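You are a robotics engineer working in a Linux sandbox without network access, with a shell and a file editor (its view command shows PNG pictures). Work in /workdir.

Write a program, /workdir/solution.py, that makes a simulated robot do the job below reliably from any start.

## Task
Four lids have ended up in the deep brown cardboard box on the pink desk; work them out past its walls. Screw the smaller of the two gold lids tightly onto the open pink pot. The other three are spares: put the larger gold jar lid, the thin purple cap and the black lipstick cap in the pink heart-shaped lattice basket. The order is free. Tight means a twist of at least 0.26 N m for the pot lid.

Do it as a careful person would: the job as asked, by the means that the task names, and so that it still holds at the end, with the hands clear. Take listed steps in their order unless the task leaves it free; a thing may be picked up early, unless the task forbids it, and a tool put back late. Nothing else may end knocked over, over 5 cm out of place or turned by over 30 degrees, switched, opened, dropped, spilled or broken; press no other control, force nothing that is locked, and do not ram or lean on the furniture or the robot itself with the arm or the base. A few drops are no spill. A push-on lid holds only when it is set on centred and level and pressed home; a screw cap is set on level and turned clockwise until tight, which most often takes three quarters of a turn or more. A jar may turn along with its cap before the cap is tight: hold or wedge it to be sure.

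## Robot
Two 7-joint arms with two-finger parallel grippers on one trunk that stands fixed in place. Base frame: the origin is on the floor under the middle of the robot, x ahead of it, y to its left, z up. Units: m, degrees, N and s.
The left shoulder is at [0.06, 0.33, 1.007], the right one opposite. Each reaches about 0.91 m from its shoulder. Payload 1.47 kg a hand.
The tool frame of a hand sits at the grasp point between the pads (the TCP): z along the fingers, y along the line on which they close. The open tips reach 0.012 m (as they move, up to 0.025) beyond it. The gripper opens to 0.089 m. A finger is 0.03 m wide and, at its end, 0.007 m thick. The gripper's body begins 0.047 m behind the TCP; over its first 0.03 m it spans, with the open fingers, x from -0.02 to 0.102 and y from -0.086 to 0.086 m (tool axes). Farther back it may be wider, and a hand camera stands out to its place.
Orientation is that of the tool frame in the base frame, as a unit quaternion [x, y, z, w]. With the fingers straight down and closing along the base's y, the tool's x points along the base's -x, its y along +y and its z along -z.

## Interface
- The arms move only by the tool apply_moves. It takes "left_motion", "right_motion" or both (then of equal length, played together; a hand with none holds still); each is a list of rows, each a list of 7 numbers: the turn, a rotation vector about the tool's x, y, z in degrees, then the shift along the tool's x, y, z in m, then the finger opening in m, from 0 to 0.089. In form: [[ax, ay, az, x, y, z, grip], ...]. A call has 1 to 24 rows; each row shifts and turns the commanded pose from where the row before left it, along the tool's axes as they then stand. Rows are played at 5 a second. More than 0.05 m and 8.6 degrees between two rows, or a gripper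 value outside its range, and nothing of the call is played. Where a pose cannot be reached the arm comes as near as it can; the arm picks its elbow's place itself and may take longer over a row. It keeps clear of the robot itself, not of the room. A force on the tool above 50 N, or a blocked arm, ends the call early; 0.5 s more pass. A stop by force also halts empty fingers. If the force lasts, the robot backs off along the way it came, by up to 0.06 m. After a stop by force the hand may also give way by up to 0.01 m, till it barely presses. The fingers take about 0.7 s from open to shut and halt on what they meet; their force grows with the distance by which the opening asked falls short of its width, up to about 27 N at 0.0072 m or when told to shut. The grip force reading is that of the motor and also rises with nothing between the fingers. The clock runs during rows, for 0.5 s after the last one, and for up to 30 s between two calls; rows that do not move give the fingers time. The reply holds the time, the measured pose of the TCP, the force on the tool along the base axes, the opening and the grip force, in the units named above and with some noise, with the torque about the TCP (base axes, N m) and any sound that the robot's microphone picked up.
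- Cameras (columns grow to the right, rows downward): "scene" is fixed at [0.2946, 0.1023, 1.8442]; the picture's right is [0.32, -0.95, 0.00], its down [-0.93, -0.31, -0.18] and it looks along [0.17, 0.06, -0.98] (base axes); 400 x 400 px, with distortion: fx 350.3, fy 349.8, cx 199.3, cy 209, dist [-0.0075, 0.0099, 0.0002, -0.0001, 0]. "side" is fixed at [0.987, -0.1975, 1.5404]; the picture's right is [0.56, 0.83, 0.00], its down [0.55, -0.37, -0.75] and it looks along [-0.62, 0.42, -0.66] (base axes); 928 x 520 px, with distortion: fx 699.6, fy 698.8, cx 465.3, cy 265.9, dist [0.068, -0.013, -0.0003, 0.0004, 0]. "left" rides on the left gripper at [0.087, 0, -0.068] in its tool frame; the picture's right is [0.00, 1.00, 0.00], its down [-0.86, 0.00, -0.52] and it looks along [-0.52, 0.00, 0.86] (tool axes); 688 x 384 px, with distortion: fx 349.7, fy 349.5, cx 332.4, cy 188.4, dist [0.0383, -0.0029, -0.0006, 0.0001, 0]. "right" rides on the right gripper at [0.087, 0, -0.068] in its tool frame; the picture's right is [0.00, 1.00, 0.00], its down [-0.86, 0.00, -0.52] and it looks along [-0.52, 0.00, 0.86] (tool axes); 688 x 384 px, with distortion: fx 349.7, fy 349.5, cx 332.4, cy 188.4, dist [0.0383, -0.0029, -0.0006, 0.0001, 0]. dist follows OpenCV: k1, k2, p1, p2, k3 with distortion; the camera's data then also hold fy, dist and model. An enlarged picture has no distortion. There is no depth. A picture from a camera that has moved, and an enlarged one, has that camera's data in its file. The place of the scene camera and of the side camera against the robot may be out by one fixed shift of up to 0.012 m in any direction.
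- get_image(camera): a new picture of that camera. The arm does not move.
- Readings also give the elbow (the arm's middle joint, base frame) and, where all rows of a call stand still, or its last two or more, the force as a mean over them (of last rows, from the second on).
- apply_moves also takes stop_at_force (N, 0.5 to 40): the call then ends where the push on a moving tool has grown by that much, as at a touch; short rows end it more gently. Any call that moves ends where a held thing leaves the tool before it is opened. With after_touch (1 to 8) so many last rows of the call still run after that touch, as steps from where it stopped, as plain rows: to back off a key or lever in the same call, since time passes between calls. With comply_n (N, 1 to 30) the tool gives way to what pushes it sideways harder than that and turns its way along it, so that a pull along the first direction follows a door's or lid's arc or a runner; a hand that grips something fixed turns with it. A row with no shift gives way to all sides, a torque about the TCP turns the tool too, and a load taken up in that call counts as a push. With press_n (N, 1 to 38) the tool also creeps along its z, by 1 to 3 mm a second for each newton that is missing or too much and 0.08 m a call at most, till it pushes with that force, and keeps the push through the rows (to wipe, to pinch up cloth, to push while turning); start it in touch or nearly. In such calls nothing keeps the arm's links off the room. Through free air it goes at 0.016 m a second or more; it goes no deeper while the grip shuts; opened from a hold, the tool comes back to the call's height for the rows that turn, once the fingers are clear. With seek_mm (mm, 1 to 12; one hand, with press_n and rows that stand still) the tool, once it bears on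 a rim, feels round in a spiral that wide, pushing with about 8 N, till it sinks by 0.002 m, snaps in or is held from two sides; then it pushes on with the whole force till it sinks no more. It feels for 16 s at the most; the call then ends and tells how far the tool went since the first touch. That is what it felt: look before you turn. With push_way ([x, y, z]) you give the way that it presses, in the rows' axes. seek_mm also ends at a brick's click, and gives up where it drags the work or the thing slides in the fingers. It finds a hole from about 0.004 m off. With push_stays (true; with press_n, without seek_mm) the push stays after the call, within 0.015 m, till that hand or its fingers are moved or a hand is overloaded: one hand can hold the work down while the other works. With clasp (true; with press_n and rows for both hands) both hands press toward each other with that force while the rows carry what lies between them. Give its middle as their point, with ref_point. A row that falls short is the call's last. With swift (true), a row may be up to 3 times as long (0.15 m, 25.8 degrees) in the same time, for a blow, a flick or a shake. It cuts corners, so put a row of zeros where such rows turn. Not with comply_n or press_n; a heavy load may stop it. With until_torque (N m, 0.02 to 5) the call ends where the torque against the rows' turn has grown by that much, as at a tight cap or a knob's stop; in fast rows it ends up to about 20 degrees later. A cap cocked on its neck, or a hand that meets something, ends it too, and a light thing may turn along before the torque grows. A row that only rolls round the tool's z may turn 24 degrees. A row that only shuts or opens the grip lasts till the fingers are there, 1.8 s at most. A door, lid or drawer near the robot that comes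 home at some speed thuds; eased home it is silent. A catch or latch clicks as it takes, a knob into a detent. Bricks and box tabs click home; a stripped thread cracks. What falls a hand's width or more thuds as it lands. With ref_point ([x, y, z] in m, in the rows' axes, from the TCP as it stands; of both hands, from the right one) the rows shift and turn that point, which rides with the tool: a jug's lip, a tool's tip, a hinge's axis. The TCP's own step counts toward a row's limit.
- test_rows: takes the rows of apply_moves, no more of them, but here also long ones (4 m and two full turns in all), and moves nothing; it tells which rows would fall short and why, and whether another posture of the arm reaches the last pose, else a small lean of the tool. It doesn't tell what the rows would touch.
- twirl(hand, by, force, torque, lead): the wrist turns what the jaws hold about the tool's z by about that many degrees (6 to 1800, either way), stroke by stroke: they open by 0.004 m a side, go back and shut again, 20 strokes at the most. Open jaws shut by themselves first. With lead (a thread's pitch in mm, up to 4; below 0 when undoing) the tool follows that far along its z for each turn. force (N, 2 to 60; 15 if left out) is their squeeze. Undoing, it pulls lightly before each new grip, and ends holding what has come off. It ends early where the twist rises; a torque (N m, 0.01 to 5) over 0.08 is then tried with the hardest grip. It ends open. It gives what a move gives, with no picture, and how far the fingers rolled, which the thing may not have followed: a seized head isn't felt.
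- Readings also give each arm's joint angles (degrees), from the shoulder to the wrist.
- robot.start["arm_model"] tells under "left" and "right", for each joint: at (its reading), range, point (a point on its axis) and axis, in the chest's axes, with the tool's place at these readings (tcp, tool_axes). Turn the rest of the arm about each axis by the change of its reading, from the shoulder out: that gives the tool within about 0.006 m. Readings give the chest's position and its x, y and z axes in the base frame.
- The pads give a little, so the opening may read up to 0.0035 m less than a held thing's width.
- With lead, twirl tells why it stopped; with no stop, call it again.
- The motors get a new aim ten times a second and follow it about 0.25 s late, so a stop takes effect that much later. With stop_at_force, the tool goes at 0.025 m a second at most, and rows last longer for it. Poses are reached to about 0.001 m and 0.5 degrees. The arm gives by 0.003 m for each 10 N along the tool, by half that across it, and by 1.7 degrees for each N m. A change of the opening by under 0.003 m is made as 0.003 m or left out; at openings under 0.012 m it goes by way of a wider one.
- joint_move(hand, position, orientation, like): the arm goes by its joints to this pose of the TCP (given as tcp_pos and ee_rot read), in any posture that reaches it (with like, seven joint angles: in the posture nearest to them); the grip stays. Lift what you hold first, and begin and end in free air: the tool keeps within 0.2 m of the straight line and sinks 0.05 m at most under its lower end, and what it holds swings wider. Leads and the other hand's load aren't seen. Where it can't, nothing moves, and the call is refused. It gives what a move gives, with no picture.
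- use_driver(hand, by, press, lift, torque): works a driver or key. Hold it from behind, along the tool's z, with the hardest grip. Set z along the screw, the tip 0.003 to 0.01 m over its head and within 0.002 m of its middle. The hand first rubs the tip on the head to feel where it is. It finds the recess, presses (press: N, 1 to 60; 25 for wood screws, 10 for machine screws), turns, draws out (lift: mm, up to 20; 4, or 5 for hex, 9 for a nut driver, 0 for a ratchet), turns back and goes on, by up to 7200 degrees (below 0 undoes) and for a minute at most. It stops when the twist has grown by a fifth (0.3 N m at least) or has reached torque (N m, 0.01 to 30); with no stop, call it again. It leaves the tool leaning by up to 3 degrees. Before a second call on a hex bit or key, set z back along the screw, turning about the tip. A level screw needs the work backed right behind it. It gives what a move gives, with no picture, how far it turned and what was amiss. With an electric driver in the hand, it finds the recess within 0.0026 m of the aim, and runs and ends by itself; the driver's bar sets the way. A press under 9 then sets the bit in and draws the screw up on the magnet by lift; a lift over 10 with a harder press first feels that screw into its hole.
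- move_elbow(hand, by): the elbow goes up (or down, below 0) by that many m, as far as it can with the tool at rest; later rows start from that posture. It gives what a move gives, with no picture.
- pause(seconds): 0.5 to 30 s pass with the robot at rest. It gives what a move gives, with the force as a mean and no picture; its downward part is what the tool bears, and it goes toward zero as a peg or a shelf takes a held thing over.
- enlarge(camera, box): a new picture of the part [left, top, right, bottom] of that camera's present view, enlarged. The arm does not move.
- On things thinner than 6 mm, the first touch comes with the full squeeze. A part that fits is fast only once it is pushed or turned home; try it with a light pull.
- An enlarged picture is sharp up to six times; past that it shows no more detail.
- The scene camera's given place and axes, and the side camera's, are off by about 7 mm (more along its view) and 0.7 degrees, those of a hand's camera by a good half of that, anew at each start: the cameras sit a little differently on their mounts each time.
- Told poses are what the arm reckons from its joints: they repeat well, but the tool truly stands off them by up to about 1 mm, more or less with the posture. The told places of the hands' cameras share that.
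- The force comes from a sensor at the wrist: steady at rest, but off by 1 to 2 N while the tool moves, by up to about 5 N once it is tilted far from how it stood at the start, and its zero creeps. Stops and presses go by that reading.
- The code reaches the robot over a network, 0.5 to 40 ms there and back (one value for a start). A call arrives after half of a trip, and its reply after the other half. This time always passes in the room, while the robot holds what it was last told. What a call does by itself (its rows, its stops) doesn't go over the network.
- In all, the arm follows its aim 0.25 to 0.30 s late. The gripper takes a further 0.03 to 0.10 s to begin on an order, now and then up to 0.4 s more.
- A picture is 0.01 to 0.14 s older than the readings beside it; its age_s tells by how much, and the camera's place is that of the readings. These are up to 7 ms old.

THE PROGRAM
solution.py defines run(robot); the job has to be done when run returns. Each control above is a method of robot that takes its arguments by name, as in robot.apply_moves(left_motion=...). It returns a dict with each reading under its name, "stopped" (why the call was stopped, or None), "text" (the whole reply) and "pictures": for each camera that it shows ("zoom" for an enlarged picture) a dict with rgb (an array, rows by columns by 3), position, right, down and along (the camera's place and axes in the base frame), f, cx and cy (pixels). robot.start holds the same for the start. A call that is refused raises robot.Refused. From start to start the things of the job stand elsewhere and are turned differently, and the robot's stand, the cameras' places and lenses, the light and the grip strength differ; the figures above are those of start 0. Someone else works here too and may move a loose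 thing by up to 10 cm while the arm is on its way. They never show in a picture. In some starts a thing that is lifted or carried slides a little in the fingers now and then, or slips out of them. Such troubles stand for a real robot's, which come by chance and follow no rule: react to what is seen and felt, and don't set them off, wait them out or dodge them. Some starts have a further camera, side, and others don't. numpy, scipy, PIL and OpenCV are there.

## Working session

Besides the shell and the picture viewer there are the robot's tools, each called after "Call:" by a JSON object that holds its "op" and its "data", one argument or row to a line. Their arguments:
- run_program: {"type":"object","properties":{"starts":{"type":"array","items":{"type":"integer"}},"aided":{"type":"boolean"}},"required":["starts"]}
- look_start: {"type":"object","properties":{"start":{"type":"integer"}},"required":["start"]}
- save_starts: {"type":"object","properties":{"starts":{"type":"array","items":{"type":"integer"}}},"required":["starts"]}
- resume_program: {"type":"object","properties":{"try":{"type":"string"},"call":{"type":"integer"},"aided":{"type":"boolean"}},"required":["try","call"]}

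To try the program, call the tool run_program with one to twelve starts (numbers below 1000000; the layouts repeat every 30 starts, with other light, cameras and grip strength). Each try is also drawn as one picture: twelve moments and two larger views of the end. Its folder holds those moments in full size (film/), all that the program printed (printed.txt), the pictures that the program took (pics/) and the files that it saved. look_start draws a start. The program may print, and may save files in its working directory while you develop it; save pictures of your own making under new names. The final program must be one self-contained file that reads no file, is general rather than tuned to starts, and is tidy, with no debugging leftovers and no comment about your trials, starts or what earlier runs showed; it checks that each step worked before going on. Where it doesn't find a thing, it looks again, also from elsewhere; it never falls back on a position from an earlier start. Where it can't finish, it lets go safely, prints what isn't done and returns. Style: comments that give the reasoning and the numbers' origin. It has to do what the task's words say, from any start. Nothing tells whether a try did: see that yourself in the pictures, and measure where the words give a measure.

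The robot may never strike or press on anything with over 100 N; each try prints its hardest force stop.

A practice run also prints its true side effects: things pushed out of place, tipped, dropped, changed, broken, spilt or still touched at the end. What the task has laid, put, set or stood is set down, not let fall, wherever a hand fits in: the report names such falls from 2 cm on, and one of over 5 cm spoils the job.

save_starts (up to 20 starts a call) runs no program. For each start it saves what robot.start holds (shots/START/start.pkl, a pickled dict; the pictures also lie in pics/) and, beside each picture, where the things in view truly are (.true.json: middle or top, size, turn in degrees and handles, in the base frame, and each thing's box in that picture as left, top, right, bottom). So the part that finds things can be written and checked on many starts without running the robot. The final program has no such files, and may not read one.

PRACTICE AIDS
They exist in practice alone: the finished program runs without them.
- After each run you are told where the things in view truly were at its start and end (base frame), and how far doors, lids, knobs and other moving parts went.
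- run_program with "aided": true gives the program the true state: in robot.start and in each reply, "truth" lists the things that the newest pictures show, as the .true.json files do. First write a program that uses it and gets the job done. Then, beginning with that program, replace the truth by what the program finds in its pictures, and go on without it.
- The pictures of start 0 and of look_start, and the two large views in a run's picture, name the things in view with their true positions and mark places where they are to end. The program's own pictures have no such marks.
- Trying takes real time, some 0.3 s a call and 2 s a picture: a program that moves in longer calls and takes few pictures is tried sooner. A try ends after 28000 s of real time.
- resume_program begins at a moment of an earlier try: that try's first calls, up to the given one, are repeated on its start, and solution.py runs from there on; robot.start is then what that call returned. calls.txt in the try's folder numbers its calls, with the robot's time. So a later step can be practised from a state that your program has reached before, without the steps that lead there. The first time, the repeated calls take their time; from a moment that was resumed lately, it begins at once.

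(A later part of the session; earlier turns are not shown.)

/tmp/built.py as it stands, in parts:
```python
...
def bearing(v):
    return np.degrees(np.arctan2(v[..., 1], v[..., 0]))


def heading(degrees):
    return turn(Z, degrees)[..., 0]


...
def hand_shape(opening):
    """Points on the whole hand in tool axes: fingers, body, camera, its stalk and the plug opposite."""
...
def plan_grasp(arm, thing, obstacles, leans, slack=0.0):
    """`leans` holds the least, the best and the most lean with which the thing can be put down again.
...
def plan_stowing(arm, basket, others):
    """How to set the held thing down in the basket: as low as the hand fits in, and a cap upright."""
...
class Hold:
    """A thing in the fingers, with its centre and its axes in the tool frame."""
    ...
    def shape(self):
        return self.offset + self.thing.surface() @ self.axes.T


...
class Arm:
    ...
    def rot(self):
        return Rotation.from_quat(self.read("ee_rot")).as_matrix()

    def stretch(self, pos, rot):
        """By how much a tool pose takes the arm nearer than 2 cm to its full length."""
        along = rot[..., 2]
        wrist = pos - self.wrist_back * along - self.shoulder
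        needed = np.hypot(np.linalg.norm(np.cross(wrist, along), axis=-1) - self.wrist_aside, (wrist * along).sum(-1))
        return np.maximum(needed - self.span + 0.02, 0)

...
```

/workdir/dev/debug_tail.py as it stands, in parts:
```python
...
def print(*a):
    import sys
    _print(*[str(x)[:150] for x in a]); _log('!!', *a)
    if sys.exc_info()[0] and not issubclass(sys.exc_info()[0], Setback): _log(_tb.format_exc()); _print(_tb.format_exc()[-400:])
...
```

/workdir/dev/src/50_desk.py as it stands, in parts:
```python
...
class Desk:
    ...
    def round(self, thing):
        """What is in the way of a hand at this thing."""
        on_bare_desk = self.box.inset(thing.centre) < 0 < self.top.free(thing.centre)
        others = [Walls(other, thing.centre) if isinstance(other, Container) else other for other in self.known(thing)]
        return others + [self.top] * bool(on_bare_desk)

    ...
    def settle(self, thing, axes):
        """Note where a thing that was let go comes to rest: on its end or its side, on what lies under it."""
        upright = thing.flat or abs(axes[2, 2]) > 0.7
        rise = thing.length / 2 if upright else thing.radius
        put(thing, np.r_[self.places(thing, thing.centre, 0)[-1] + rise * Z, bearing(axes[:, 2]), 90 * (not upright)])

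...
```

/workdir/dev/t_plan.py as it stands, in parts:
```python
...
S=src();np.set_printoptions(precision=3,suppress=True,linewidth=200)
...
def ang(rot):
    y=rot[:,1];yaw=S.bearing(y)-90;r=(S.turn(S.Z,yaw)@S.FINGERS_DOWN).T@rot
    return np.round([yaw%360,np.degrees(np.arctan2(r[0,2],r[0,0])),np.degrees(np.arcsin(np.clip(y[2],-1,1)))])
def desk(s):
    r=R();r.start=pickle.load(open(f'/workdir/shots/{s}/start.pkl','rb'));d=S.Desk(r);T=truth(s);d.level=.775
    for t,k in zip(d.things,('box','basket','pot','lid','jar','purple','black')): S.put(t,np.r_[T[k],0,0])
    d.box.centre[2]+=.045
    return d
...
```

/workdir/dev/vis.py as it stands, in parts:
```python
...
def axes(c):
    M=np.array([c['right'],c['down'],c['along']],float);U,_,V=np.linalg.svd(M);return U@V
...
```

```bash
cd /workdir; cat dev/src/60_job.py
```

```text
# ---------------------------------------------------------------------------- the job

TRIES = 4           # at a step in one round; a step that fails is tried again after the others
ROUNDS = 2
ENOUGH_ROOM = 0.006
RAISED = 0.025      # a thing may lie this high on top of another
GRIP_HEIGHT = 0.0145  # of the TCP over the pot lid's middle: the pads cover its side and stay off the pot
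POT_HANGS = 0.7     # N: half of what the pot weighs
SNUG = 0.15         # N m: five times the torque reading's noise
TIGHT = 0.26
TWIST_ERROR = 0.04  # N m by which the reading can be off
TWIST_AIM = TIGHT + 3 * TWIST_ERROR


def stroke_place(pot, over):
    """Where the TCP is while the fingers turn the lid on the standing pot; `over` is the one of the two last seen."""
    return at_height(over.centre, pot.top + GRIP_HEIGHT)


class Job:
    def __init__(self, robot):
        self.desk = Desk(robot)
        self.turned = 0.0  # degrees by which the lid has been screwed on
        self.twisted = 0.0  # N m with which the last stroke ended
        self.box_place = None  # where the box stood at first

    @property
    def tight(self):
        return self.twisted > TIGHT + TWIST_ERROR

    def begin(self):
        self.desk.survey()
        self.box_place = self.desk.box.centre

    def go(self, arm, pos, rot, then=None):
        box, height = self.desk.box, self.desk.clear_height
        if arm.hold and box.inset(arm.pos) > 0:  # just over the walls: a load that slips has less far to fall
            height = box.top + 0.02 + np.linalg.norm(arm.hold.shape(), axis=1).max()
        if not arm.travel(pos, rot, height, [] if then is None else [(then, rot)]):
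            arm.failed.append((pos if then is None else then, rot))
            raise Setback(f"the {arm.name} arm cannot take up the planned pose")

    def hover(self, arm, thing, planner):
        """Stop above the planned pose for a last look; plan anew as long as something turns out to have moved."""
        desk, confirmed = self.desk, False
        desk.other(arm).park()
        for _ in range(4):
            plan, before = planner(), (thing.centre, thing.axes)
            if plan.room < -0.002:
                raise Setback(f"the hand has no room at the {thing.name}")
            far_from_box = desk.box.inset(thing.centre) < -0.13  # that is where the taller things stand
            height = desk.clear_height if far_from_box else max(desk.level + 0.14, plan.pos[2] + 0.06)
            self.go(arm, arm.above(plan.pos, plan.rot, height), plan.rot, then=plan.pos)
            if desk.see(arm.look(), thing, thing.centre, 0.12) and np.linalg.norm(thing.centre - before[0]) < 0.006:
                plan.pos = plan.pos + at_height(thing.centre - before[0], 0)
                return plan
            if confirmed:  # it shows from above, but a wall or a finger hides it from here
                thing.centre, thing.axes = before
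                return plan
            desk.locate(arm, thing)
            confirmed = np.linalg.norm(thing.centre - before[0]) < 0.004
        raise Setback(f"the {thing.name} is not where it was seen")

    def feel_down(self, arm, pos, rot, depth):
        """Lower the hand gently to `depth` under a pose. Gives the height over the pose at which it touched."""
        touched = arm.glide(pos + 0.012 * Z, rot, stop_at_force=TOUCH)
        if touched or arm.glide(pos - depth * Z, rot, step=0.002, stop_at_force=TOUCH):
            return arm.pos[2] - pos[2]
        return None

    def slide(self, arm, thing, leans):
        """Draw a thing off the walls with the shut fingertips on its top. That also tells which way up a lid lies."""
        desk = self.desk
        if apart(desk.box.centre, self.box_place) > 0.03:
            raise Impasse("the box goes along with what is drawn over its floor")

        def planner():
            way = plan_grasp(arm, thing, desk.round(thing), leans, SLACK).way
            if not thing.low:  # a standing cap rocks back after a short stroke; a long one drags or topples it
                way = unit(way) * thing.length
            return (plan_roll if thing.lying else plan_slide)(arm, thing, way, desk.round(thing))

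        plan = self.hover(arm, thing, planner)
        arm.set_grip(0.0)
        height = self.feel_down(arm, plan.pos, plan.rot, 0.006 if thing.lying else 0.02)  # 0.02: into a hollow
        # An early touch may be a wall, which must not be dragged, unless the hand had room to spare.
        if height is None or height > (RAISED if plan.room > ENOUGH_ROOM else 0.006):
            arm.failed.append((plan.pos, plan.rot))
            raise Setback(f"the fingertips did not come down on the {thing.name}")
        if thing.flat:
            thing.upturned = height < -thing.length / 2
            if not thing.upturned:
                desk.felt(thing, height)
        press = {"press_n": 6 if thing.flat else 3, "push_way": (-plan.rot[2]).tolist()}
        arm.play(arm.still(3), **press)
        arm.glide(arm.pos + plan.way, step=0.005, **press)
        thing.centre = thing.centre + at_height(plan.way, 0) * (SLIDE_SHARE if thing.flat else 0.5)
        self.withdraw(arm)

    def withdraw(self, arm):
        if arm.pos[2] < self.desk.level + 0.13:
            arm.glide(at_height(arm.pos, self.desk.level + 0.14))
        if arm.hold is None and arm.grip < FULL_OPENING:
            arm.set_grip(FULL_OPENING)

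    def pick(self, arm, thing, leans):
        desk = self.desk

        def planner(slack=0.0):
            return plan_grasp(arm, thing, desk.round(thing), leans, slack)

        for _ in range(6):
            gap = planner().room
            unfelt = thing is desk.pot_lid and thing.upturned is None
            if not unfelt and (gap > (ENOUGH_ROOM if thing.low else 0) or planner(SLACK).room < gap + 0.002):
                break
            self.slide(arm, thing, leans)
            desk.locate(arm, thing)
        plan = self.hover(arm, thing, planner)
        arm.set_grip(opening_for(plan.width))
        try:
            if thing.low:
                # Touching the floor shows that both fingers are beside the thing. They grow as they shut.
                rise = FLOOR_GAP + (linkage(plan.width)[1] - linkage(arm.grip)[1]) * -plan.rot[2, 2]
                height = self.feel_down(arm, plan.pos - rise * Z, plan.rot, 0.006)
                if height is None or height > RAISED:
                    raise Setback(f"the fingers did not get down beside the {thing.name}")
                desk.felt(thing, height)
                arm.glide(plan.pos + height * Z, plan.rot)
            elif self.feel_down(arm, plan.pos, plan.rot, 0) is not None:
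                raise Setback(f"the fingers did not get down beside the {thing.name}")
            self.take(arm, thing, plan.width)
        except Setback:
            arm.failed.append((plan.pos, plan.rot))
            thing.axes = None
            raise
        self.withdraw(arm)

    def take(self, arm, thing, width):
        arm.set_grip(0.0)
        axes, thing.axes = thing.axes, None
        if not arm.grips(width):
            arm.set_grip(opening_for(width))
            raise Setback(f"the fingers missed the {thing.name}")
        offset = (thing.centre - arm.pos) @ arm.rot * [1, 0, 1]  # the pads centre it between them
        arm.hold = Hold(thing, offset, arm.rot.T @ axes, width, (arm.pos, arm.rot))

    def let_go(self, arm):
        hold = arm.hold
        arm.set_grip(release_opening(hold.width))
        self.desk.settle(hold.thing, arm.rot @ hold.axes)
        self.withdraw(arm)

    def set_aside(self, arm):
        """Set the held thing down on the desk where both arms can reach it."""
        plan = plan_setting_down(arm, self.desk.bare_place(), self.desk.known())
        arm.hold.origin = (plan.pos, plan.rot)
        self.put_back(arm)

    def stow(self, thing):
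        """Done once a picture shows the thing in the basket."""
        desk, basket = self.desk, self.desk.basket
        if basket.axes is None:
            desk.locate(desk.basket_arm, basket)
        arm = desk.basket_arm
        desk.locate(arm if thing.centre is None or arm.reaches(thing.centre) else desk.nearest(thing.centre), thing)
        if desk.in_basket(thing.centre):
            return
        if not arm.reaches(thing.centre) and desk.other(arm).reaches(thing.centre):
            self.pick(desk.other(arm), thing, (0, 0, 35) if thing.flat else (-30, 0, 35))
            self.set_aside(desk.other(arm))
            desk.locate(arm, thing)
        # To reach a far basket the hand leans back. It takes a cap with that much lean, to set it down upright;
        # the lid has to hang steeper then, since the leaning hand takes up more of the basket's width.
        back = np.degrees(arm.stretch(basket.centre + 0.08 * Z, FINGERS_DOWN) / arm.wrist_back)
        self.pick(arm, thing, np.array([-2, 0, 8]) + LID_TILT + 0.6 * back if thing.flat else (-30, -back, 35))
        # It may stop a little early, having slid down in the fingers; much earlier, something is in the way.
        for allowed in (0.018, 0.018, 0.04):
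            plan = self.hover(arm, basket, lambda: plan_stowing(arm, basket, desk.known(basket)))
            arm.glide(at_height(plan.pos, desk.level + 0.21), plan.rot)
            self.feel_down(arm, plan.pos, plan.rot, 0.015)
            if arm.pos[2] < plan.pos[2] + allowed:
                break
            arm.failed.append((plan.pos, plan.rot))
        else:
            raise Setback(f"the {thing.name} did not go down into the basket")
        self.let_go(arm)
        # Let go between the walls, it can only be in the basket, even if the lattice hides it.
        if desk.revisit(arm, thing) and not desk.in_basket(thing.centre):
            raise Setback(f"the {thing.name} is not in the basket")

    def turn_over(self, giver):
        """Pass the held lid to the other hand, which comes from the opposite side with its fingers crosswise.
        That is done over the box, which would catch it."""
        desk, hold, taker = self.desk, giver.hold, self.desk.other(giver)
        place = at_height(desk.box.centre, desk.clear_height)
        # A roll of 135 degrees each sets the fingers crosswise, with both last joints near the middle of their range.
        giving, taking = (hand_rotation(90 * np.sign(arm.shoulder[1]), 90) @ turn(Z, 135) for arm in (giver, taker))
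        pos = place - taking @ (hold.offset * Z)
        self.go(giver, place - giving @ hold.offset, giving)
        try:
            taker.set_grip(opening_for(hold.width))
            self.go(taker, pos - 0.06 * taking[:, 2], taking, then=pos)
            if taker.glide(pos, taking, stop_at_force=TOUCH):
                raise Setback("the other hand did not get round the lid")
            giver.check_hold()
            hold.thing.axes = giving @ hold.axes
            self.take(taker, hold.thing, hold.width)
            taker.hold.origin, hold.thing.upturned = hold.origin, False
        finally:
            free = giver if taker.hold else taker
            free.set_grip(FULL_OPENING)
            free.glide(free.pos - 0.08 * free.rot[:, 2])
            free.park()

    def seat_lid(self, arm):
        """Set the held lid over the neck. It has 2 mm of play there; further off, one side of it stops on the
        rim, and the wrist's torque tells which side and so which way it has to go."""
        desk, pot, lid = self.desk, self.desk.pot, self.desk.pot_lid
        plan = self.hover(arm, pot, lambda: plan_stroke(arm, lid, stroke_place(pot, pot), desk.known(pot)))
        pos = at_height(pot.centre, pot.top - SEAT_DEPTH + lid.length / 2) - plan.rot @ arm.hold.offset
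        arm.glide(pos + 0.022 * Z, plan.rot)
        free_load, free_force, free_torque = arm.load(), arm.read("wrist_force"), arm.read("wrist_torque")
        for _ in range(8):
            if not arm.glide(pos - 0.006 * Z, plan.rot, step=0.003, stop_at_force=TOUCH):
                raise Setback("the lid did not meet the pot")
            arm.play(arm.still(4), press_n=4)
            low = arm.pos
            contact = np.cross(arm.read("wrist_force") - free_force, arm.read("wrist_torque") - free_torque)
            if low[2] > pos[2] + SEAT_DEPTH / 2:
                # A lid that has slid down in the fingers stops early too, but it lifts the pot with it.
                arm.glide(low + 0.007 * Z, plan.rot)
                if arm.load() < free_load + POT_HANGS:
                    pos = pos + 0.002 * heading(bearing(contact))
                    arm.glide(at_height(pos, arm.pos[2]), plan.rot)
                    continue
                arm.glide(low, plan.rot)
            arm.set_grip(release_opening(lid.width))
            lid.centre, lid.axes = at_height(lid.centre, pot.top), np.eye(3)
            pot.centre, desk.lid_on_pot = at_height(lid.centre, pot.centre[2]), True
            self.turned = self.twisted = 0.0
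            return
        lid.upturned = None
        raise Setback("the lid did not drop over the neck")

    def grip_lid(self, arm, plan):
        """Take hold of the lid on the standing pot."""
        lid = self.desk.pot_lid
        arm.set_grip(opening_for(lid.width))
        if self.feel_down(arm, plan.pos, plan.rot, 0) is not None:
            raise Setback("the fingers did not get down beside the pot lid")
        self.take(arm, lid, lid.width)

    def run_down(self, arm):
        """One long stroke on the desk. Pressed down with 8 N the pot stays put against the thread's drag of
        0.04 N m; the stroke ends before the lid is snug, at about 240 degrees."""
        desk, pot, lid = self.desk, self.desk.pot, self.desk.pot_lid

        def planner():
            return plan_stroke(arm, lid, stroke_place(pot, lid), desk.known(pot, lid))

        plan = planner() if arm.grip < FULL_OPENING else self.hover(arm, lid, planner)
        self.grip_lid(arm, plan)
        start = arm.read("joint angles")[6]
        stroke = [[0, 0, 10, 0, 0, 0, 0]] * min(max(plan.way // 10, 2), 20)
        arm.play(arm.still(2) + stroke + arm.still(1), press_n=8, until_torque=SNUG)
        self.turned += max(abs(arm.read("joint angles")[6] - start), 1)
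        self.let_go(arm)

    def stand_by(self, holder, holding):
        """Bring the holding hand in line with its pose, clear of the other hand. Turning it lets the elbow drift
        toward the trunk, so that is done well ahead of the shoulder, where the arm is less folded."""
        pos = holding.pos - 0.15 * holding.rot[:, 2]
        ahead = np.array([max(pos[0], holder.shoulder[0] + 0.4), pos[1], self.desk.clear_height])
        holder.set_grip(opening_for(self.desk.pot.width))
        try:
            for place in (ahead, pos):
                self.go(holder, place, holding.rot)
                holder.raise_elbow()
        except Setback:
            holder.failed.append((holding.pos, holding.rot))
            raise

    def hold_pot(self, holder, holding):
        holder.glide(holding.pos - 0.04 * holding.rot[:, 2], holding.rot)
        touched = holder.glide(holding.pos, holding.rot, stop_at_force=TOUCH + 1)
        if not touched and np.linalg.norm(holder.pos - holding.pos) < 0.004:
            holder.set_grip(0.0)
        if not holder.grips(self.desk.pot.width):
            holder.failed.append((holding.pos, holding.rot))
            raise Setback("the holding hand did not get round the pot")

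    def tighten(self):
        """The desk cannot hold the pot against the last twist, so the other hand does."""
        desk, pot, lid = self.desk, self.desk.pot, self.desk.pot_lid

        def planner(arm):
            return plan_tightening(arm, desk.other(arm), pot, stroke_place(pot, lid), desk.known(pot, lid))

        # The holder's elbow goes low and wide, so by choice it is the arm on the side without the basket.
        turner = desk.basket_arm
        if not turner.reaches(pot.centre + 0.12 * Z) or planner(turner).room < 0.002:
            turner = desk.other(turner)
        holder = desk.other(turner)
        plan = self.hover(turner, lid, lambda: planner(turner))
        lifted, holding = plan.way
        free_load = turner.load()
        self.grip_lid(turner, plan)
        self.stand_by(holder, holding)
        turner.glide(plan.pos + 0.012 * Z, plan.rot)
        if turner.load() < free_load + POT_HANGS:
            holder.park()
            self.turned, desk.lid_on_pot, lid.upturned = 0.0, False, None
            self.set_aside(turner)
            raise Setback("the thread has not taken")
        turner.glide(plan.pos + LIFT * Z, plan.rot)
        turner.glide(lifted.pos, lifted.rot)
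        try:
            self.hold_pot(holder, holding)
            self.twist(turner, lifted)
        finally:
            holder.set_grip(opening_for(pot.width))
            holder.glide(holding.pos - 0.12 * holding.rot[:, 2], holding.rot)
        self.put_back(turner)
        holder.park()
        if not self.tight:
            raise Setback(f"the twist only reached {self.twisted:.2f} N m")

    def regrip(self, arm, start):
        """Open, go back to the start of the stroke and shut. Gives the wrist's torque with open fingers."""
        hold = arm.hold
        arm.set_grip(release_opening(hold.width))
        arm.glide(start.pos, start.rot)
        rest = arm.read("wrist_torque")
        arm.set_grip(0.0)
        arm.hold = hold
        arm.check_hold()
        return rest

    def twist(self, arm, start):
        """Turn the lid stroke by stroke until it is snug, then in small steps."""
        rest, twist = self.regrip(arm, start), 0.0
        for _ in range(10):
            if twist < SNUG:
                arm.play([[0, 0, 4, 0, 0, 0, 0]] * int(TWIST_RANGE / 4), until_torque=SNUG)
            while spin_between(start.rot, arm.rot) < TWIST_RANGE - 2 and twist < TWIST_AIM:
                arm.play([[0, 0, 3, 0, 0, 0, 0]] + arm.still(2))
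                twist = (rest - arm.read("wrist_torque")) @ start.rot[:, 2]
            self.turned += spin_between(start.rot, arm.rot)
            self.twisted = twist
            rest = self.regrip(arm, start)
            if twist > TWIST_AIM:
                break

    def close_pot(self):
        desk = self.desk
        arm = desk.other(desk.basket_arm)
        desk.locate(arm, desk.pot_lid)
        if not arm.reaches(desk.pot_lid.centre):
            arm = desk.nearest(desk.pot_lid.centre)
        if not desk.lid_on_pot:
            self.pick(arm, desk.pot_lid, (0, 0, 0))
            if desk.pot_lid.upturned:
                self.turn_over(arm)
                arm = desk.other(arm)
            if desk.pot.axes is None:
                desk.locate(arm, desk.pot)
            self.seat_lid(arm)
        if not self.turned:
            self.run_down(arm)
        if not self.tight:
            self.tighten()
            desk.locate(arm, desk.pot_lid)
        if not desk.lid_on_pot:
            raise Setback("the lid is not on the pot")
        print(f"the pot lid is screwed on with a twist of {self.twisted:.2f} N m")

    def put_back(self, arm):
        pos, rot = arm.hold.origin
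        if apart(arm.pos, pos) < 0.06:
            arm.glide(at_height(pos, max(arm.pos[2], pos[2] + LIFT)), rot)
        else:
            self.go(arm, at_height(pos, self.desk.level + 0.14), rot)
        self.feel_down(arm, pos, rot, 0.01)
        self.let_go(arm)

    def make_safe(self):
        """Set down what is held, if possible where it was taken from, and lift the hands."""
        troubles = (Setback, self.desk.robot.Refused)
        for arm in self.desk.arms:
            with contextlib.suppress(*troubles):
                if arm.hold:
                    self.put_back(arm)
            with contextlib.suppress(*troubles):
                if arm.hold:
                    arm.glide(at_height(arm.pos, self.desk.level), stop_at_force=TOUCH)
                    self.let_go(arm)
            with contextlib.suppress(*troubles):
                self.withdraw(arm)

    def attempt(self, what, step):
        for _ in range(TRIES):
            try:
                step()
                return True
            except Exception as trouble:  # whatever it was, the hands are made safe and the rest of the job goes on
                print(f"{what}: {trouble}")
                self.make_safe()
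                if isinstance(trouble, Impasse):
                    break
        return False


def run(robot):
    job = Job(robot)
    desk = job.desk
    # The jar lid goes first, to lie flat in the basket; the purple cap's shaded side could pass for the black cap.
    spares = desk.jar_lid, *desk.caps
    steps = {f"put the {thing.name} in the basket": functools.partial(job.stow, thing) for thing in spares}
    steps["screw the lid onto the pot"] = job.close_pot
    if job.attempt("survey the desk", job.begin):
        for _ in range(ROUNDS):
            steps = {what: step for what, step in steps.items() if not job.attempt(what, step)}
    for arm in desk.arms:
        job.attempt(f"move the {arm.name} hand clear", arm.park)
    for what in steps:
        print(f"NOT DONE: {what}")
```

```bash
cd /workdir; cat dev/t_plan.py | head -60; cat dev/src/40_arm.py; cat dev/moved.py; cat dev/sm.sh
```

```text
import sys,time;sys.path.insert(0,'/workdir/dev')
from data import *
S=src();np.set_printoptions(precision=3,suppress=True,linewidth=200)
class R: pass
def ang(rot):
    y=rot[:,1];yaw=S.bearing(y)-90;r=(S.turn(S.Z,yaw)@S.FINGERS_DOWN).T@rot
    return np.round([yaw%360,np.degrees(np.arctan2(r[0,2],r[0,0])),np.degrees(np.arcsin(np.clip(y[2],-1,1)))])
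def desk(s):
    r=R();r.start=pickle.load(open(f'/workdir/shots/{s}/start.pkl','rb'));d=S.Desk(r);T=truth(s);d.level=.775
    for t,k in zip(d.things,('box','basket','pot','lid','jar','purple','black')): S.put(t,np.r_[T[k],0,0])
    d.box.centre[2]+=.045
    return d
if __name__=='__main__':
  for s in range(30):
    d=desk(s);L,Rr=d.arms;pot=d.pot
    if not L.reaches(pot.centre+.12*S.Z): L,Rr=Rr,L
    t=time.time();p=S.plan_tightening(L,Rr,pot,S.at_height(pot.centre,pot.top+S.GRIP_HEIGHT),[d.box,d.basket])
    print(s,L.name[0],pot.centre[:2],ang(p.rot)[0],f'{p.room:.4f}',ang(p.way[0].rot),round(p.way[1].pos[0]-pot.centre[0],3),round(S.apart(p.way[1].pos-Rr.wrist_back*p.way[1].rot[:,2],Rr.shoulder),3),ang(p.way[1].rot)[0],round(time.time()-t,1))
# ---------------------------------------------------------------------------- one arm

MAX_ROWS = 24
TOUCH = 3.0  # N: just over the 1 to 2 N by which the force reading is off while the tool moves
# The hand camera in the tool frame: its place, and its right, down and viewing axes as columns.
CAMERA_PLACE = np.array([0.087, 0.0, -0.068])
CAMERA_AXES = np.array([[0.0, -0.856, -0.517], [1.0, 0.0, 0.0], [0.0, -0.517, 0.856]])


class Setback(Exception):
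    """A step did not work out. The hands are made safe, and it is tried again from a new look."""


class Impasse(Setback):
    """Trying again would not help."""


@dataclass
class Hold:
    """A thing in the fingers, with its centre and its axes in the tool frame."""

    thing: Cylinder
    offset: np.ndarray
    axes: np.ndarray
    width: float
    origin: tuple = None  # the tool pose at which it was taken

    def shape(self):
        return self.offset + self.thing.surface() @ self.axes.T


def blend(start, goal, spin, step, step_degrees):
    """Poses along a straight line. The tool's z swings over directly, which keeps the wrist within reach,
    while the hand spins round it by `spin`, which may be the long way."""
    (pos_a, rot_a), (pos_b, rot_b) = start, goal
    swing = swing_between(rot_a, rot_b)
    angle = np.hypot(spin, np.degrees(np.linalg.norm(swing)))
    count = int(max(np.linalg.norm(pos_b - pos_a) / step, angle / step_degrees)) + 1
    return [(pos_a + s * (pos_b - pos_a), Rotation.from_rotvec(s * swing).as_matrix() @ rot_a @ turn(Z, s * spin))
            for s in np.arange(1, count + 1) / count]


class Arm:
    def __init__(self, robot, readings, name):
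        self.robot, self.readings, self.name = robot, readings, name
        model = robot.start["arm_model"][name]
        joints, along = np.array(model["point"]), np.array(model["tool_axes"][2])
        self.shoulder = joints[0] + robot.start["chest position"]
        self.span = np.linalg.norm(joints[3] - joints[0]) + np.linalg.norm(joints[5] - joints[3])
        self.wrist_back = (model["tcp"] - joints[5]) @ along
        self.wrist_aside = np.linalg.norm(np.cross(model["tcp"] - joints[5], along))
        self.roll_sign = np.sign(model["axis"][6] @ along)
        self.grip = FULL_OPENING
        self.hold = None
        self.mount, self.cast = np.zeros(6), None  # its camera's errors of place and of colour
        self.failed = []  # tool poses that proved blocked or out of reach

    def read(self, what):
        return np.array(self.readings[f"{self.name}_{what}"])

    @property
    def pos(self):
        return self.read("tcp_pos")

    @property
    def rot(self):
        return Rotation.from_quat(self.read("ee_rot")).as_matrix()

    def stretch(self, pos, rot):
        """By how much a tool pose takes the arm nearer than 2 cm to its full length."""
        along = rot[..., 2]
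        wrist = pos - self.wrist_back * along - self.shoulder
        needed = np.hypot(np.linalg.norm(np.cross(wrist, along), axis=-1) - self.wrist_aside, (wrist * along).sum(-1))
        return np.maximum(needed - self.span + 0.02, 0)

    def reaches(self, point):
        """Whether the upright hand can take something there."""
        return self.stretch(point + 0.02 * Z, FINGERS_DOWN) < 0.015

    def above(self, pos, rot, height):
        """The place at this height over a tool pose, drawn in toward the shoulder if it is out of reach."""
        high = at_height(pos, max(height, pos[2]))
        return high - 1.2 * self.stretch(high, rot) * heading(bearing(high - self.shoulder))

    def strain(self, pos, rot):
        """What speaks against a tool pose: a stretched arm, a last joint near its end, a like pose that has failed."""
        stretch, roll = self.stretch(pos, rot), self.roll(pos, rot)
        strain = (25 * stretch**2 + 10 * np.maximum(stretch - 0.012, 0)
                  + 0.00002 * np.maximum(np.abs(roll) - 110, 0) + 0.0002 * np.maximum(roll - 180, 0))
        for old_pos, old_rot in self.failed:
            strain = strain + 0.01 * (apart(pos, old_pos) < 0.02) * np.maximum(1 - angle_between(rot, old_rot) / 30, 0)
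        return strain

    def rows(self, poses):
        rows = []
        for (pos_a, rot_a), (pos_b, rot_b) in zip([(self.pos, self.rot)] + poses, poses):
            spin = Rotation.from_matrix(rot_a.T @ rot_b).as_rotvec(degrees=True)
            rows.append([*spin.tolist(), *(rot_a.T @ (pos_b - pos_a)).tolist(), float(self.grip)])
        return rows

    def still(self, count):
        return [[0.0] * 6 + [float(self.grip)]] * count

    def play(self, rows, **options):
        """Tells whether a stop that was asked for ended the rows; any other stop is a setback."""
        for first in range(0, len(rows), MAX_ROWS):
            motion = {self.name + "_motion": rows[first:first + MAX_ROWS]}
            self.readings.update(self.robot.apply_moves(**motion, **options))
            self.check_hold()
            if "asked" in (self.readings["stopped"] or ""):
                return True
            if self.readings["stopped"]:
                raise Setback(self.readings["stopped"])
        return False

    def grips(self, width):
        """The pads give by up to 3.5 mm."""
        return -0.005 < self.read("gripper_width") - width < 0.003

    def check_hold(self):
        if self.hold:
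            thing = self.hold.thing
            thing.centre = self.pos + self.rot @ self.hold.offset
            if not self.grips(self.hold.width):
                self.hold = thing.upturned = None
                raise Setback(f"the {thing.name} slipped out of the fingers")

    def load(self):
        """The downward pull on the hand at rest. The mean over a second is steady to 0.05 N, one reading to 0.3 N."""
        self.play(self.still(6))
        return -self.read("mean force")[2]

        self.grip, self.hold = opening, None
        self.play(self.still(3))

    def glide(self, pos, rot=None, step=0.03, **options):
        """A short straight move."""
        rot = self.rot if rot is None else rot
        poses = blend((self.pos, self.rot), (pos, rot), spin_between(self.rot, rot), step, 8.0)
        return self.play(self.rows(poses) + self.still(2), **options)

    def roll(self, pos, rot):
        """About what the last joint reads at a pose: 0 with the camera on the hand's far side."""
        return 25 + wrap(self.roll_sign * (bearing(pos - self.shoulder) - bearing(rot[..., 1]) - 90) - 25)

    def legs(self, stops):
        """(start, goal, spin) for each stop. Past 150 degrees either way the arm spares its last joint by
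        swinging the elbow: inward at the upper end, outward and into the room at the lower one. So each
        turn goes the way round that keeps the joint between -155 and 205 degrees."""
        start, joint = (self.pos, self.rot), self.read("joint angles")[6]
        legs, roll = [], joint + wrap(self.roll(*start) - joint)
        for goal in stops:
            spin, new_roll = spin_between(start[1], goal[1]), self.roll(*goal)
            sweep = wrap(bearing(goal[0] - self.shoulder) - bearing(start[0] - self.shoulder))
            if abs(spin) > 1:
                spin += 360 * round((self.roll_sign * (new_roll - roll) - sweep - spin) / 360)
            legs.append((start, goal, spin))
            start, roll = goal, roll + self.roll_sign * (sweep + spin)
        return legs

    def raise_elbow(self):
        self.readings.update(self.robot.move_elbow(hand=self.name, by=0.15))

    def travel(self, pos, rot, height, then=()):
        """Go up to `height`, over and down to a pose, if the arm can also go on from there to the poses `then`.
        Tells whether it could."""
        elbow = self.read("elbow") - self.shoulder
        outward = elbow @ heading(bearing(self.pos - self.shoulder) + 90) * np.sign(self.shoulder[1])
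        if outward > 0.1 or elbow[2] < 0.05:  # turns of the hand let the elbow drift
            self.raise_elbow()
        stops = [(self.above(self.pos, self.rot, height), self.rot)] if self.pos[2] < height - 0.003 else []
        stops += [(self.above(pos, rot, height), rot)] * bool(pos[2] < height - 0.003) + [(pos, rot)]
        legs = self.legs(stops + list(then))
        trial = self.rows([pose for leg in legs for pose in blend(*leg, 1.0, 60.0)])
        if self.robot.test_rows(**{self.name + "_motion": trial}).get(self.name + " hand would fall short"):
            return False
        self.play(self.rows([pose for leg in legs[:len(stops)] for pose in blend(*leg, 0.04, 8.0)]) + self.still(1))
        return np.linalg.norm(self.pos - pos) < 0.006

    def park(self):
        """High in front of its own shoulder, where it is out of the other arm's way and off the desk."""
        place = self.shoulder + [0.28, 0.0, 0.19]
        if np.linalg.norm(self.pos - place) > 0.01:
            self.travel(place, hand_rotation(180), self.shoulder[2])

    def look(self):
        """A picture without the parts that the fingers and what they hold cover."""
        picture = Picture(self.robot.get_image(camera=self.name)["pictures"][self.name], self.cast).correct(self.mount)
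        finger = finger_shape(round(float(self.read("gripper_width")), 3))
        for shape in [finger, finger * [1, -1, 1]] + ([self.hold.shape()] if self.hold else []):
            picture.hide(self.pos + shape @ self.rot.T)
        return picture

    def view(self, target, distance, height, side=0.0, slant=0.0):
        """A picture with the target in its middle, or None if that is out of reach. The camera rides on the
        hand's far side, which leans the wrist toward the robot; for a far target it leans further.
        A load hides the picture's lower half, so then the target is put in the middle of the upper one."""
        out = bearing(target - self.shoulder)
        for back in (0, 10, 20, 30, 40):
            axes = turn(heading(out - 90), back) @ turn(Z, out + side) @ turn(Y, slant) @ np.c_[-Y, -X, -Z]
            rot = Rotation.from_matrix(axes @ turn(X, -14 * bool(self.hold)) @ CAMERA_AXES.T).as_matrix()
            pos = target - distance * axes[:, 2] - rot @ CAMERA_PLACE
            pos[2] = max(pos[2], height - 0.02)
            if self.strain(pos, rot) < 0.015 and self.travel(pos, rot, height):
                return self.look()
        return None
import sys,glob,pickle,os,numpy as np,re
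np.set_printoptions(precision=3,suppress=True)
for a in sys.argv[1:]:
  for d in sorted(glob.glob(f'/workdir/runs/{a}*')):
    if not os.path.exists(d+'/looks.pkl'): continue
    T={}
    with open(d+'/looks.pkl','rb') as f:
        while True:
            try: m=pickle.load(f)
            except EOFError: break
            for k,t in m['truth'].items():
                if 'centre' in t and 'ring' not in k and 'cube' not in k and 'block' not in k: T.setdefault(k,[]).append((m['n'],np.array(t['centre'])))
    out=[]
    for k,v in T.items():
        if k in('jar lid','pot lid','lipstick cap','marker cap'): continue
        e=[np.linalg.norm(c-v[0][1]) for n,c in v]
        if max(e)>.004: out.append(f"{k} {max(e)*1e3:.0f}mm @{next(n for (n,c),x in zip(v,e) if x>.004)}")
    leans=re.findall(r'plan_stowing \[.*?\] \[(.*?)\]',open(d+'/log.txt').read())
    print(d[-11:],out,[int(float(l.split()[1])) for l in leans])
#!/bin/bash
# sm.sh RUN : summary of a run
for d in /workdir/runs/$1_start*; do echo "== $d"; grep -h "TWIST\|^!!\|^cpu\|sound\|heard\|DROP\|Traceback" $d/log.txt | sed -e 's/ p\[.*STOP/ STOP/' | cut -c1-170; done
```

```bash
cd /workdir; cat dev/src/50_desk.py; ls runs | tail -8; ls runs/034* | head -30
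```

```text
# ---------------------------------------------------------------------------- what is on the desk

SEAT_DEPTH = 0.007  # the lid drops this far over the pot's neck before the threads meet


class DeskTop:
    """The desk as the first pictures show it. As an obstacle it stands for the other things on it. Their height
    is a guess, so the hand keeps off them by choice, but never gives up because of them."""

    STEP, CELLS = 0.005, 241

    def __init__(self, pictures, box):
        foot = box.centre - box.length / 2 * Z
        points = level_grid(foot, self.STEP * (self.CELLS // 2), self.STEP)
        self.origin, self.top = points[0], foot[2] + 0.035
        self.pictures = [picture.split(box.hull())[1] for picture in pictures]
        bare = coloured(self.pictures, "desk", points, 0.08) | (box.inset(points) > -0.02)
        bare = ndimage.binary_closing(bare.reshape(self.CELLS, -1), np.ones((3, 3)))  # over its trim line
        parts, _ = ndimage.label(bare)
        bare = parts == parts[self.CELLS // 2, self.CELLS // 2]
        hull = cv2.convexHull(cv2.findNonZero(bare.astype(np.uint8)))
        self.extent = cv2.fillConvexPoly(np.zeros(bare.shape), hull, 1)
        self.distances = (ndimage.distance_transform_edt(bare) - ndimage.distance_transform_edt(~bare)) * self.STEP

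    def lookup(self, table, points):
        cells = (points - self.origin)[..., 1::-1].reshape(-1, 2) / self.STEP
        return ndimage.map_coordinates(table, cells.T, order=1).reshape(points.shape[:-1])

    def bears(self, points):
        return self.lookup(self.extent, points) > 0.5

    def was_plain(self, points):
        """Whether at least three of the pictures show these points, all with nothing but desk behind them."""
        unlike = np.array([picture.sample("desk", picture.pixels(points)) for picture in self.pictures])
        return ((unlike < 0.08).sum(0) >= 3) & ~(unlike >= 0.08).any(0)

    def free(self, points):
        """The level distance from the nearest edge or other thing; below zero on one."""
        return self.lookup(self.distances, points)

    def gap(self, points):
        gap = outside(self.free(points), points[..., 2] - self.top)
        return np.maximum(gap, 0.03 * gap)


class Desk:
    """Where things are, kept up to date from the hands' cameras."""

    def __init__(self, robot):
        self.robot, self.readings = robot, dict(robot.start)
        self.arms = [Arm(robot, self.readings, name) for name in ("left", "right")]
        self.box, self.basket = Box(), Basket()
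        self.pot = Cylinder("pot", "white", 0.060, 0.044, coloured_width=0.047)
        self.pot_lid = Cylinder("pot lid", "gold", 0.061, 0.014)
        self.jar_lid = Cylinder("jar lid", "gold", 0.082, 0.014)
        self.caps = [Cylinder("purple cap", "purple", 0.016, 0.059), Cylinder("lipstick cap", "black", 0.022, 0.042)]
        self.things = [self.box, self.basket, self.pot, self.pot_lid, self.jar_lid, *self.caps]
        self.top = self.level = None  # the desk top's map and its z
        self.lid_on_pot = False

    @property
    def clear_height(self):
        """A TCP height from which fingers and load pass over all that stands on the desk."""
        return self.level + 0.23

    def other(self, arm):
        return self.arms[arm is self.arms[0]]

    def nearest(self, point):
        return min(self.arms, key=lambda arm: apart(arm.shoulder, point))

    @property
    def basket_arm(self):
        return self.arms[0] if self.basket.axes is None else self.nearest(self.basket.centre)

    def known(self, *but):
        return [thing for thing in self.things if thing.axes is not None and thing not in but]

    def in_basket(self, points):
        return self.basket.axes is not None and self.basket.inset(points) > 0

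    def round(self, thing):
        """What is in the way of a hand at this thing."""
        on_bare_desk = self.box.inset(thing.centre) < 0 < self.top.free(thing.centre)
        others = [Walls(other, thing.centre) if isinstance(other, Container) else other for other in self.known(thing)]
        return others + [self.top] * bool(on_bare_desk)

    def felt(self, thing, height):
        """A touch a little off the expected height corrects the desk's level; higher up, the thing lies on another."""
        on_floor = height < 0.005
        self.level += height * on_floor
        for moved in self.known() if on_floor else [thing]:
            moved.centre = moved.centre + height * Z

    def bare_place(self):
        """The middle of a patch of plain desk that both arms can reach."""
        points = level_grid(at_height(self.box.centre, self.level), 0.3, 0.005)
        free = [-thing.inset(points) if isinstance(thing, Container) else thing.gap(points) for thing in self.known()]
        free = np.minimum(np.min(np.array(free) - 0.02, axis=0), self.top.free(points)).clip(max=0.07)
        return points[np.argmax(free - sum(arm.stretch(points + 0.03 * Z, FINGERS_DOWN) for arm in self.arms) / 2)]

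    def places(self, thing, middle, reach):
        """Points round `middle` on whatever would bear the thing there."""
        points = level_grid(at_height(middle, self.level), reach, 0.004)
        for base in self.known(thing):
            if isinstance(base, Container):
                points[base.inset(points) > 0, 2] += base.FLOOR
            elif base is self.pot or base.flat and base.radius > thing.radius and thing is not self.pot:
                points[apart(points, base.centre) < base.radius, 2] = base.top - SEAT_DEPTH * (base is self.pot)
        if thing is self.pot_lid and self.lid_on_pot:  # the two may have been moved together
            return np.vstack([points, points[points[:, 2] == self.level] + (self.pot.length - SEAT_DEPTH) * Z])
        return points

    def settle(self, thing, axes):
        """Note where a thing that was let go comes to rest: on its end or its side, on what lies under it."""
        upright = thing.flat or abs(axes[2, 2]) > 0.7
        rise = thing.length / 2 if upright else thing.radius
        put(thing, np.r_[self.places(thing, thing.centre, 0)[-1] + rise * Z, bearing(axes[:, 2]), 90 * (not upright)])

    def spot(self, picture, thing, middle, reach):
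        """The best pose of a lid, a cap or the pot, and its score. What is in the box only shows through its top."""
        through, rest = picture.split(self.box.rim())
        pose, score = None, 0.0
        if thing.axes is not None:
            pose, score = spot_again([through if self.box.inset(thing.centre) > 0 else rest], thing)
            if score > CLEAR:
                return pose, score
            if score > SEEN * STILL_THERE:
                middle, reach = thing.centre, 0.04
        places = self.places(thing, middle, reach)
        fresh = spot_cylinder([through], thing, places[self.box.inset(places) > 0])
        if fresh[1] <= SEEN:
            fresh = self.spot_outside(rest, thing, places[(self.box.inset(places) < 0) & self.top.bears(places)])
        return fresh if fresh[1] > max(SEEN, score + 0.05) else (pose, score)

    def spot_outside(self, picture, thing, places):
        """Other things on the desk have gold and black patches too, and the basket has dark corners, so those
        colours have to score more. On the open desk the black cap also has to be seen from steeply above, and
        to be no part of something else: desk or box shows all round it, or desk showed at first where it is now."""
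        def on_its_own(spines):
            ring = spines.mean(1, keepdims=True) + (thing.length / 2 + 0.007) * heading(np.arange(0, 360, 15))
            desk = picture.sample("desk", picture.pixels(ring)) < 0.08
            ringed = (desk.mean(1) > 0.5) & ((desk | picture.in_line(self.box.hull(), ring)).mean(1) > 0.85)
            return ringed | self.top.was_plain(spines).all(1)

        black = thing.colour == "black"
        if black:
            steep = apart(places, picture.place) < 0.6 * (picture.place[2] - self.level)
            places = places[self.in_basket(places) | steep & on_its_own(places[:, None] + thing.radius * Z)]
        pose, score = spot_cylinder([picture], thing, places)
        if pose is None:
            return pose, score
        stowed = thing is not self.pot_lid and self.in_basket(pose[:3])
        if black:
            spine = pose[:3] + np.outer([-0.3, 0, 0.3], thing.length * pose_axes(pose)[:, 2])
            believed = score > SURE and (stowed or on_its_own(spine[None])[0])
        else:
            believed = score > SURE or stowed or thing.colour != "gold"
        return (pose, score) if believed else (None, 0.0)

    def see(self, picture, thing, middle, reach):
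        """Look for a thing within `reach` of a point, and note its place if it shows."""
        if thing is self.basket:
            needed, (pose, score) = BASKET_SEEN, spot_basket(picture, thing, at_height(middle, self.level), reach)
        elif thing is self.box:
            middles = level_grid(at_height(middle, self.level + thing.length / 2), reach, 0.015)
            needed, (pose, score) = CLEAR, spot_box([picture], thing, middles, [0.008, 0.008, 0, 4, 0], 0.0002)
        else:
            needed, (pose, score) = SEEN, self.spot(picture, thing, middle, reach)
        if score <= needed:  # if it is partly hidden, the older place is the better one
            return score > needed * STILL_THERE and thing.axes is not None and apart(pose, thing.centre) < 0.007
        put(thing, pose)
        if thing is self.pot_lid:
            self.lid_on_pot = pose[2] > self.level + self.pot.length - SEAT_DEPTH
            if self.lid_on_pot:
                put(self.pot, np.r_[pose[:2], self.level + self.pot.length / 2, 0, 0])
        return True

    def view(self, arm, target, distance=0.28, **angles):
        self.other(arm).park()
        return arm.view(at_height(target, self.level + 0.045), distance, self.clear_height, **angles)

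    def survey(self):
        """Find the box, measure each hand camera's errors over it, and take a first look at everything."""
        pictures = [Picture(data) for data in self.robot.start["pictures"].values()]
        box_pose = self.find_box(pictures)
        put(self.box, box_pose)
        self.level = box_pose[2] - self.box.length / 2
        views = self.calibrate([self.look_round(arm) for arm in self.arms])
        box_pose, _ = refit_box(views, self.box, box_pose)
        put(self.box, box_pose)
        self.level = box_pose[2] - self.box.length / 2
        self.top = DeskTop(views, self.box)
        for thing in (self.jar_lid, self.pot_lid, *self.caps, self.pot):
            reach = 0.4 if thing is self.pot else 0.12
            pose, score = best_of([self.spot(picture, thing, self.box.centre, reach) for picture in views])
            if score > SEEN:
                put(thing, pose)

    def find_box(self, pictures):
        """Anywhere in front of the robot, at any usual table height; the arms may be hiding it at first.
        The hands stay as high as they are until a closer look has borne out the box, and so the desk's level."""
        middles = np.vstack([level_grid(np.array([0.6, 0, z]), 0.6, 0.025) for z in np.arange(0.66, 1.0, 0.04)])
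        ring = 0.2 * heading(np.arange(0, 360, 30)) - self.box.length / 2 * Z  # much of it is the pink desk
        height = min(arm.pos[2] for arm in self.arms)
        for _ in range(3):
            brown = middles[coloured(pictures, "brown", middles, 0.2)]
            on_desk = brown[coloured(pictures, "pink", brown[:, None] + ring, 0.1).mean(1) > 0.3]
            guess, _ = spot_box(pictures, self.box, on_desk, [0.016, 0.016, 0.016, 8, 0], 0.004)
            if guess is not None:
                arm = self.nearest(guess)
                self.other(arm).park()
                closer = arm.view(guess[:3], 0.3, height)
                pose, score = refit_box([closer], self.box, guess) if closer else (guess, 0.0)
                if score > SEEN:
                    return pose
                middles = middles[apart(middles, guess) > 0.1]
            for arm in self.arms:
                arm.park()
            cameras = self.robot.start["pictures"]
            pictures = [Picture(self.robot.get_image(camera=name)["pictures"][name]) for name in cameras]
        raise Setback("no camera shows the box")

    def look_round(self, arm):
        """Views of one patch from many sides fix most of the mount's error, views of other patches the rest."""
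        aside = 0.1 * np.sign(arm.shoulder[1]) * Y
        patch = self.box.centre + aside
        views = [self.view(arm, self.box.centre)]
        views += [self.view(arm, patch, 0.34, side=side, slant=slant)
                  for side, slant in ((-70, -15), (-70, 25), (0, 0), (70, 25), (70, -15))]
        views = [picture for picture in views + [self.view(arm, patch + aside - 0.1 * X, 0.3)] if picture]
        if len(views) < 4:
            raise Setback(f"the {arm.name} camera cannot be brought over the desk")
        return views

    def calibrate(self, views):
        """Note each hand camera's errors from its views, and give all the views corrected."""
        for arm, own, mount in zip(self.arms, views, mounting_errors(views, at_height(self.box.centre, self.level))):
            arm.mount, arm.cast = mount, np.median([picture.cast for picture in own], axis=0)
            for picture in own:
                picture.correct(mount).cast = arm.cast
        return sum(views, [])

    def look_for(self, arm, thing, looks):
        """Try (arm, place, distance, side, slant) looks until the thing shows; note its neighbours' places too."""
        for looker, place, distance, side, slant in looks:
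            picture = self.view(looker, place, distance, side=side, slant=slant)
            if picture is None:
                continue
            if thing is not self.box and apart(self.box.centre, place) < 0.16:
                self.see(picture, self.box, self.box.centre, 0.12)
            if not self.see(picture, thing, place, 0.3):
                continue
            if distance > 0.3 or apart(thing.centre, place) > 0.05:  # only believed if it also shows from right above
                place, thing.axes = thing.centre, None
                picture = self.view(arm, place) or self.view(self.other(arm), place) or picture
                if not self.see(picture, thing, place, 0.04):
                    continue
            for other in self.known(thing, self.box):
                if apart(other.centre, place) < 0.16 and not (other is self.pot and self.lid_on_pot):
                    self.see(picture, other, other.centre, 0.12)
            return True
        return False

    def revisit(self, arm, thing):
        """Look at a thing's last place from above; glare or a wall may hide it, so then from two other sides."""
        angles = (0, 0), (70, 20), (-70, 20)
        return self.look_for(arm, thing, [(arm, thing.centre, 0.28, side, slant) for side, slant in angles])

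    def locate(self, arm, thing):
        """Look at a thing, and search the desk for it if it is gone."""
        if thing.centre is not None and self.revisit(arm, thing):
            return
        thing.axes = None
        places = [] if thing is self.basket else [base.centre for base in self.known() if isinstance(base, Container)]
        places += [self.box.centre + [x, y, 0] for y in (0.25, 0, -0.2) for x in (0.12, -0.12)]
        if not self.look_for(arm, thing, [(self.nearest(place), place, 0.36, side, slant)
                                          for place in places for side, slant in ((0, 0), (60, 20))]):
            raise Impasse(f"the {thing.name} is not to be seen on the desk")
036_start19
036_start29
036_start3
036_start6
036_start8
037_start6
038_start6
039_start6
runs/034_start62:
calls.txt
film
film.png
log.txt
looks.pkl
pics
printed.txt
solution.py

runs/034_start70:
calls.txt
film
film.png
log.txt
looks.pkl
pics
printed.txt
solution.py

runs/034_start72:
calls.txt
film
film.png
log.txt
looks.pkl
pics
printed.txt
solution.py
```

```bash
cd /workdir; cat > dev/t_stow.py <<'EOF'
import sys,time;sys.path.insert(0,'/workdir/dev')
from t_plan import *
for s in map(int,sys.argv[1:]):
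    d=desk(s);arm=d.basket_arm;b=d.basket
    back=np.degrees(arm.stretch(b.centre+.08*S.Z,S.FINGERS_DOWN)/arm.wrist_back)
    sq=S.bearing(b.axes[:,0]);sq-=180*np.round((sq-S.bearing(b.centre-arm.shoulder))/180)
    stowed=[];out=[]
    for t in (d.jar_lid,*d.caps):
        leans=np.array([-2,0,8])+S.LID_TILT+.6*back if t.flat else (-30,-back,35)
        g=S.plan_grasp(arm,t,d.round(t),leans,S.SLACK)
        pos=g.pos-g.way
        arm.hold=S.Hold(t,(t.centre-pos)@g.rot*[1,0,1],g.rot.T@t.axes,g.width,(pos,g.rot))
        p=S.plan_stowing(arm,b,stowed)
        pts=p.pos+S.hand_shape(0.03)@p.rot.T
        over=((pts-b.centre)@S.heading(sq))
        low=(p.pos+arm.hold.shape()@p.rot.T)[:,2].min()-b.centre[2]-b.FLOOR
        out.append(f"{t.name[:3]} g{ang(g.rot)[1]:3.0f} l{ang(p.rot)[1]:3.0f} x{(p.pos-b.centre)@S.heading(sq)*1e3:4.0f} over{over.max()*1e3:4.0f} z{pts[over.argmax(),2]:.3f} h{low*1e3:3.0f} r{p.room*1e3:4.1f}")
        t.centre=p.pos+p.rot@arm.hold.offset;d.settle(t,p.rot@arm.hold.axes);stowed.append(t)
    print(s,' | '.join(out))
EOF
export OMP_NUM_THREADS=1; time python3 dev/t_stow.py 0 1 2 3 5 6 8 10 14 19
```

```text
0 jar g 32 l -1 x -11 over  47 z0.907 h 11 r 3.0 | pur g  0 l  0 x  -9 over  53 z0.966 h  0 r 3.9 | lip g  0 l -2 x  14 over  71 z0.914 h  0 r 3.2
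1 jar g 32 l -0 x -11 over  48 z0.907 h 11 r 3.0 | pur g -0 l -0 x -10 over  52 z0.966 h  0 r 3.3 | lip g  0 l -3 x  12 over  69 z0.915 h  0 r 3.1
2 jar g 32 l -0 x -11 over  48 z0.907 h 10 r 3.0 | pur g -0 l -0 x -12 over  50 z0.929 h  0 r 3.5 | lip g -0 l -2 x  12 over  69 z0.914 h  0 r 3.1
3 jar g 32 l -1 x -11 over  48 z0.909 h  9 r 3.0 | pur g -0 l -0 x -12 over  50 z0.929 h  0 r 3.3 | lip g -0 l -1 x  12 over  70 z0.913 h  0 r 3.0
5 jar g 32 l  1 x -11 over  50 z0.951 h 12 r 3.0 | pur g -0 l -0 x  -8 over  54 z0.929 h  0 r 3.0 | lip g -0 l  0 x   2 over  64 z0.966 h 17 r 3.0
6 jar g 32 l  1 x -11 over  51 z0.950 h 12 r 3.1 | pur g  0 l  0 x  -0 over  62 z0.966 h  0 r 3.1 | lip g -0 l -0 x   9 over  71 z0.929 h 17 r 3.0
8 jar g 32 l  1 x -11 over  50 z0.951 h 12 r 3.0 | pur g -0 l -0 x  -8 over  54 z0.929 h  0 r 3.0 | lip g -0 l -5 x  13 over  67 z0.917 h  0 r 3.2
10 jar g 40 l-14 x  -6 over  36 z0.957 h 40 r 2.9 | pur g-17 l-20 x   7 over  40 z0.943 h -0 r 3.1 | lip g 25 l-15 x   5 over  45 z0.935 h 17 r 3.0
14 jar g 32 l  1 x -11 over  49 z0.951 h 12 r 3.1 | pur g  0 l  0 x -11 over  51 z0.966 h  0 r 3.6 | lip g  0 l -0 x  12 over  71 z0.912 h  0 r 3.0
19 jar g 32 l  1 x -11 over  49 z0.951 h 12 r 3.1 | pur g  0 l  0 x  -8 over  54 z0.966 h  0 r 3.2 | lip g  0 l -1 x  13 over  72 z0.913 h  0 r 3.0
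real	1m3.442s
user	0m56.374s
sys	0m4.708s
```

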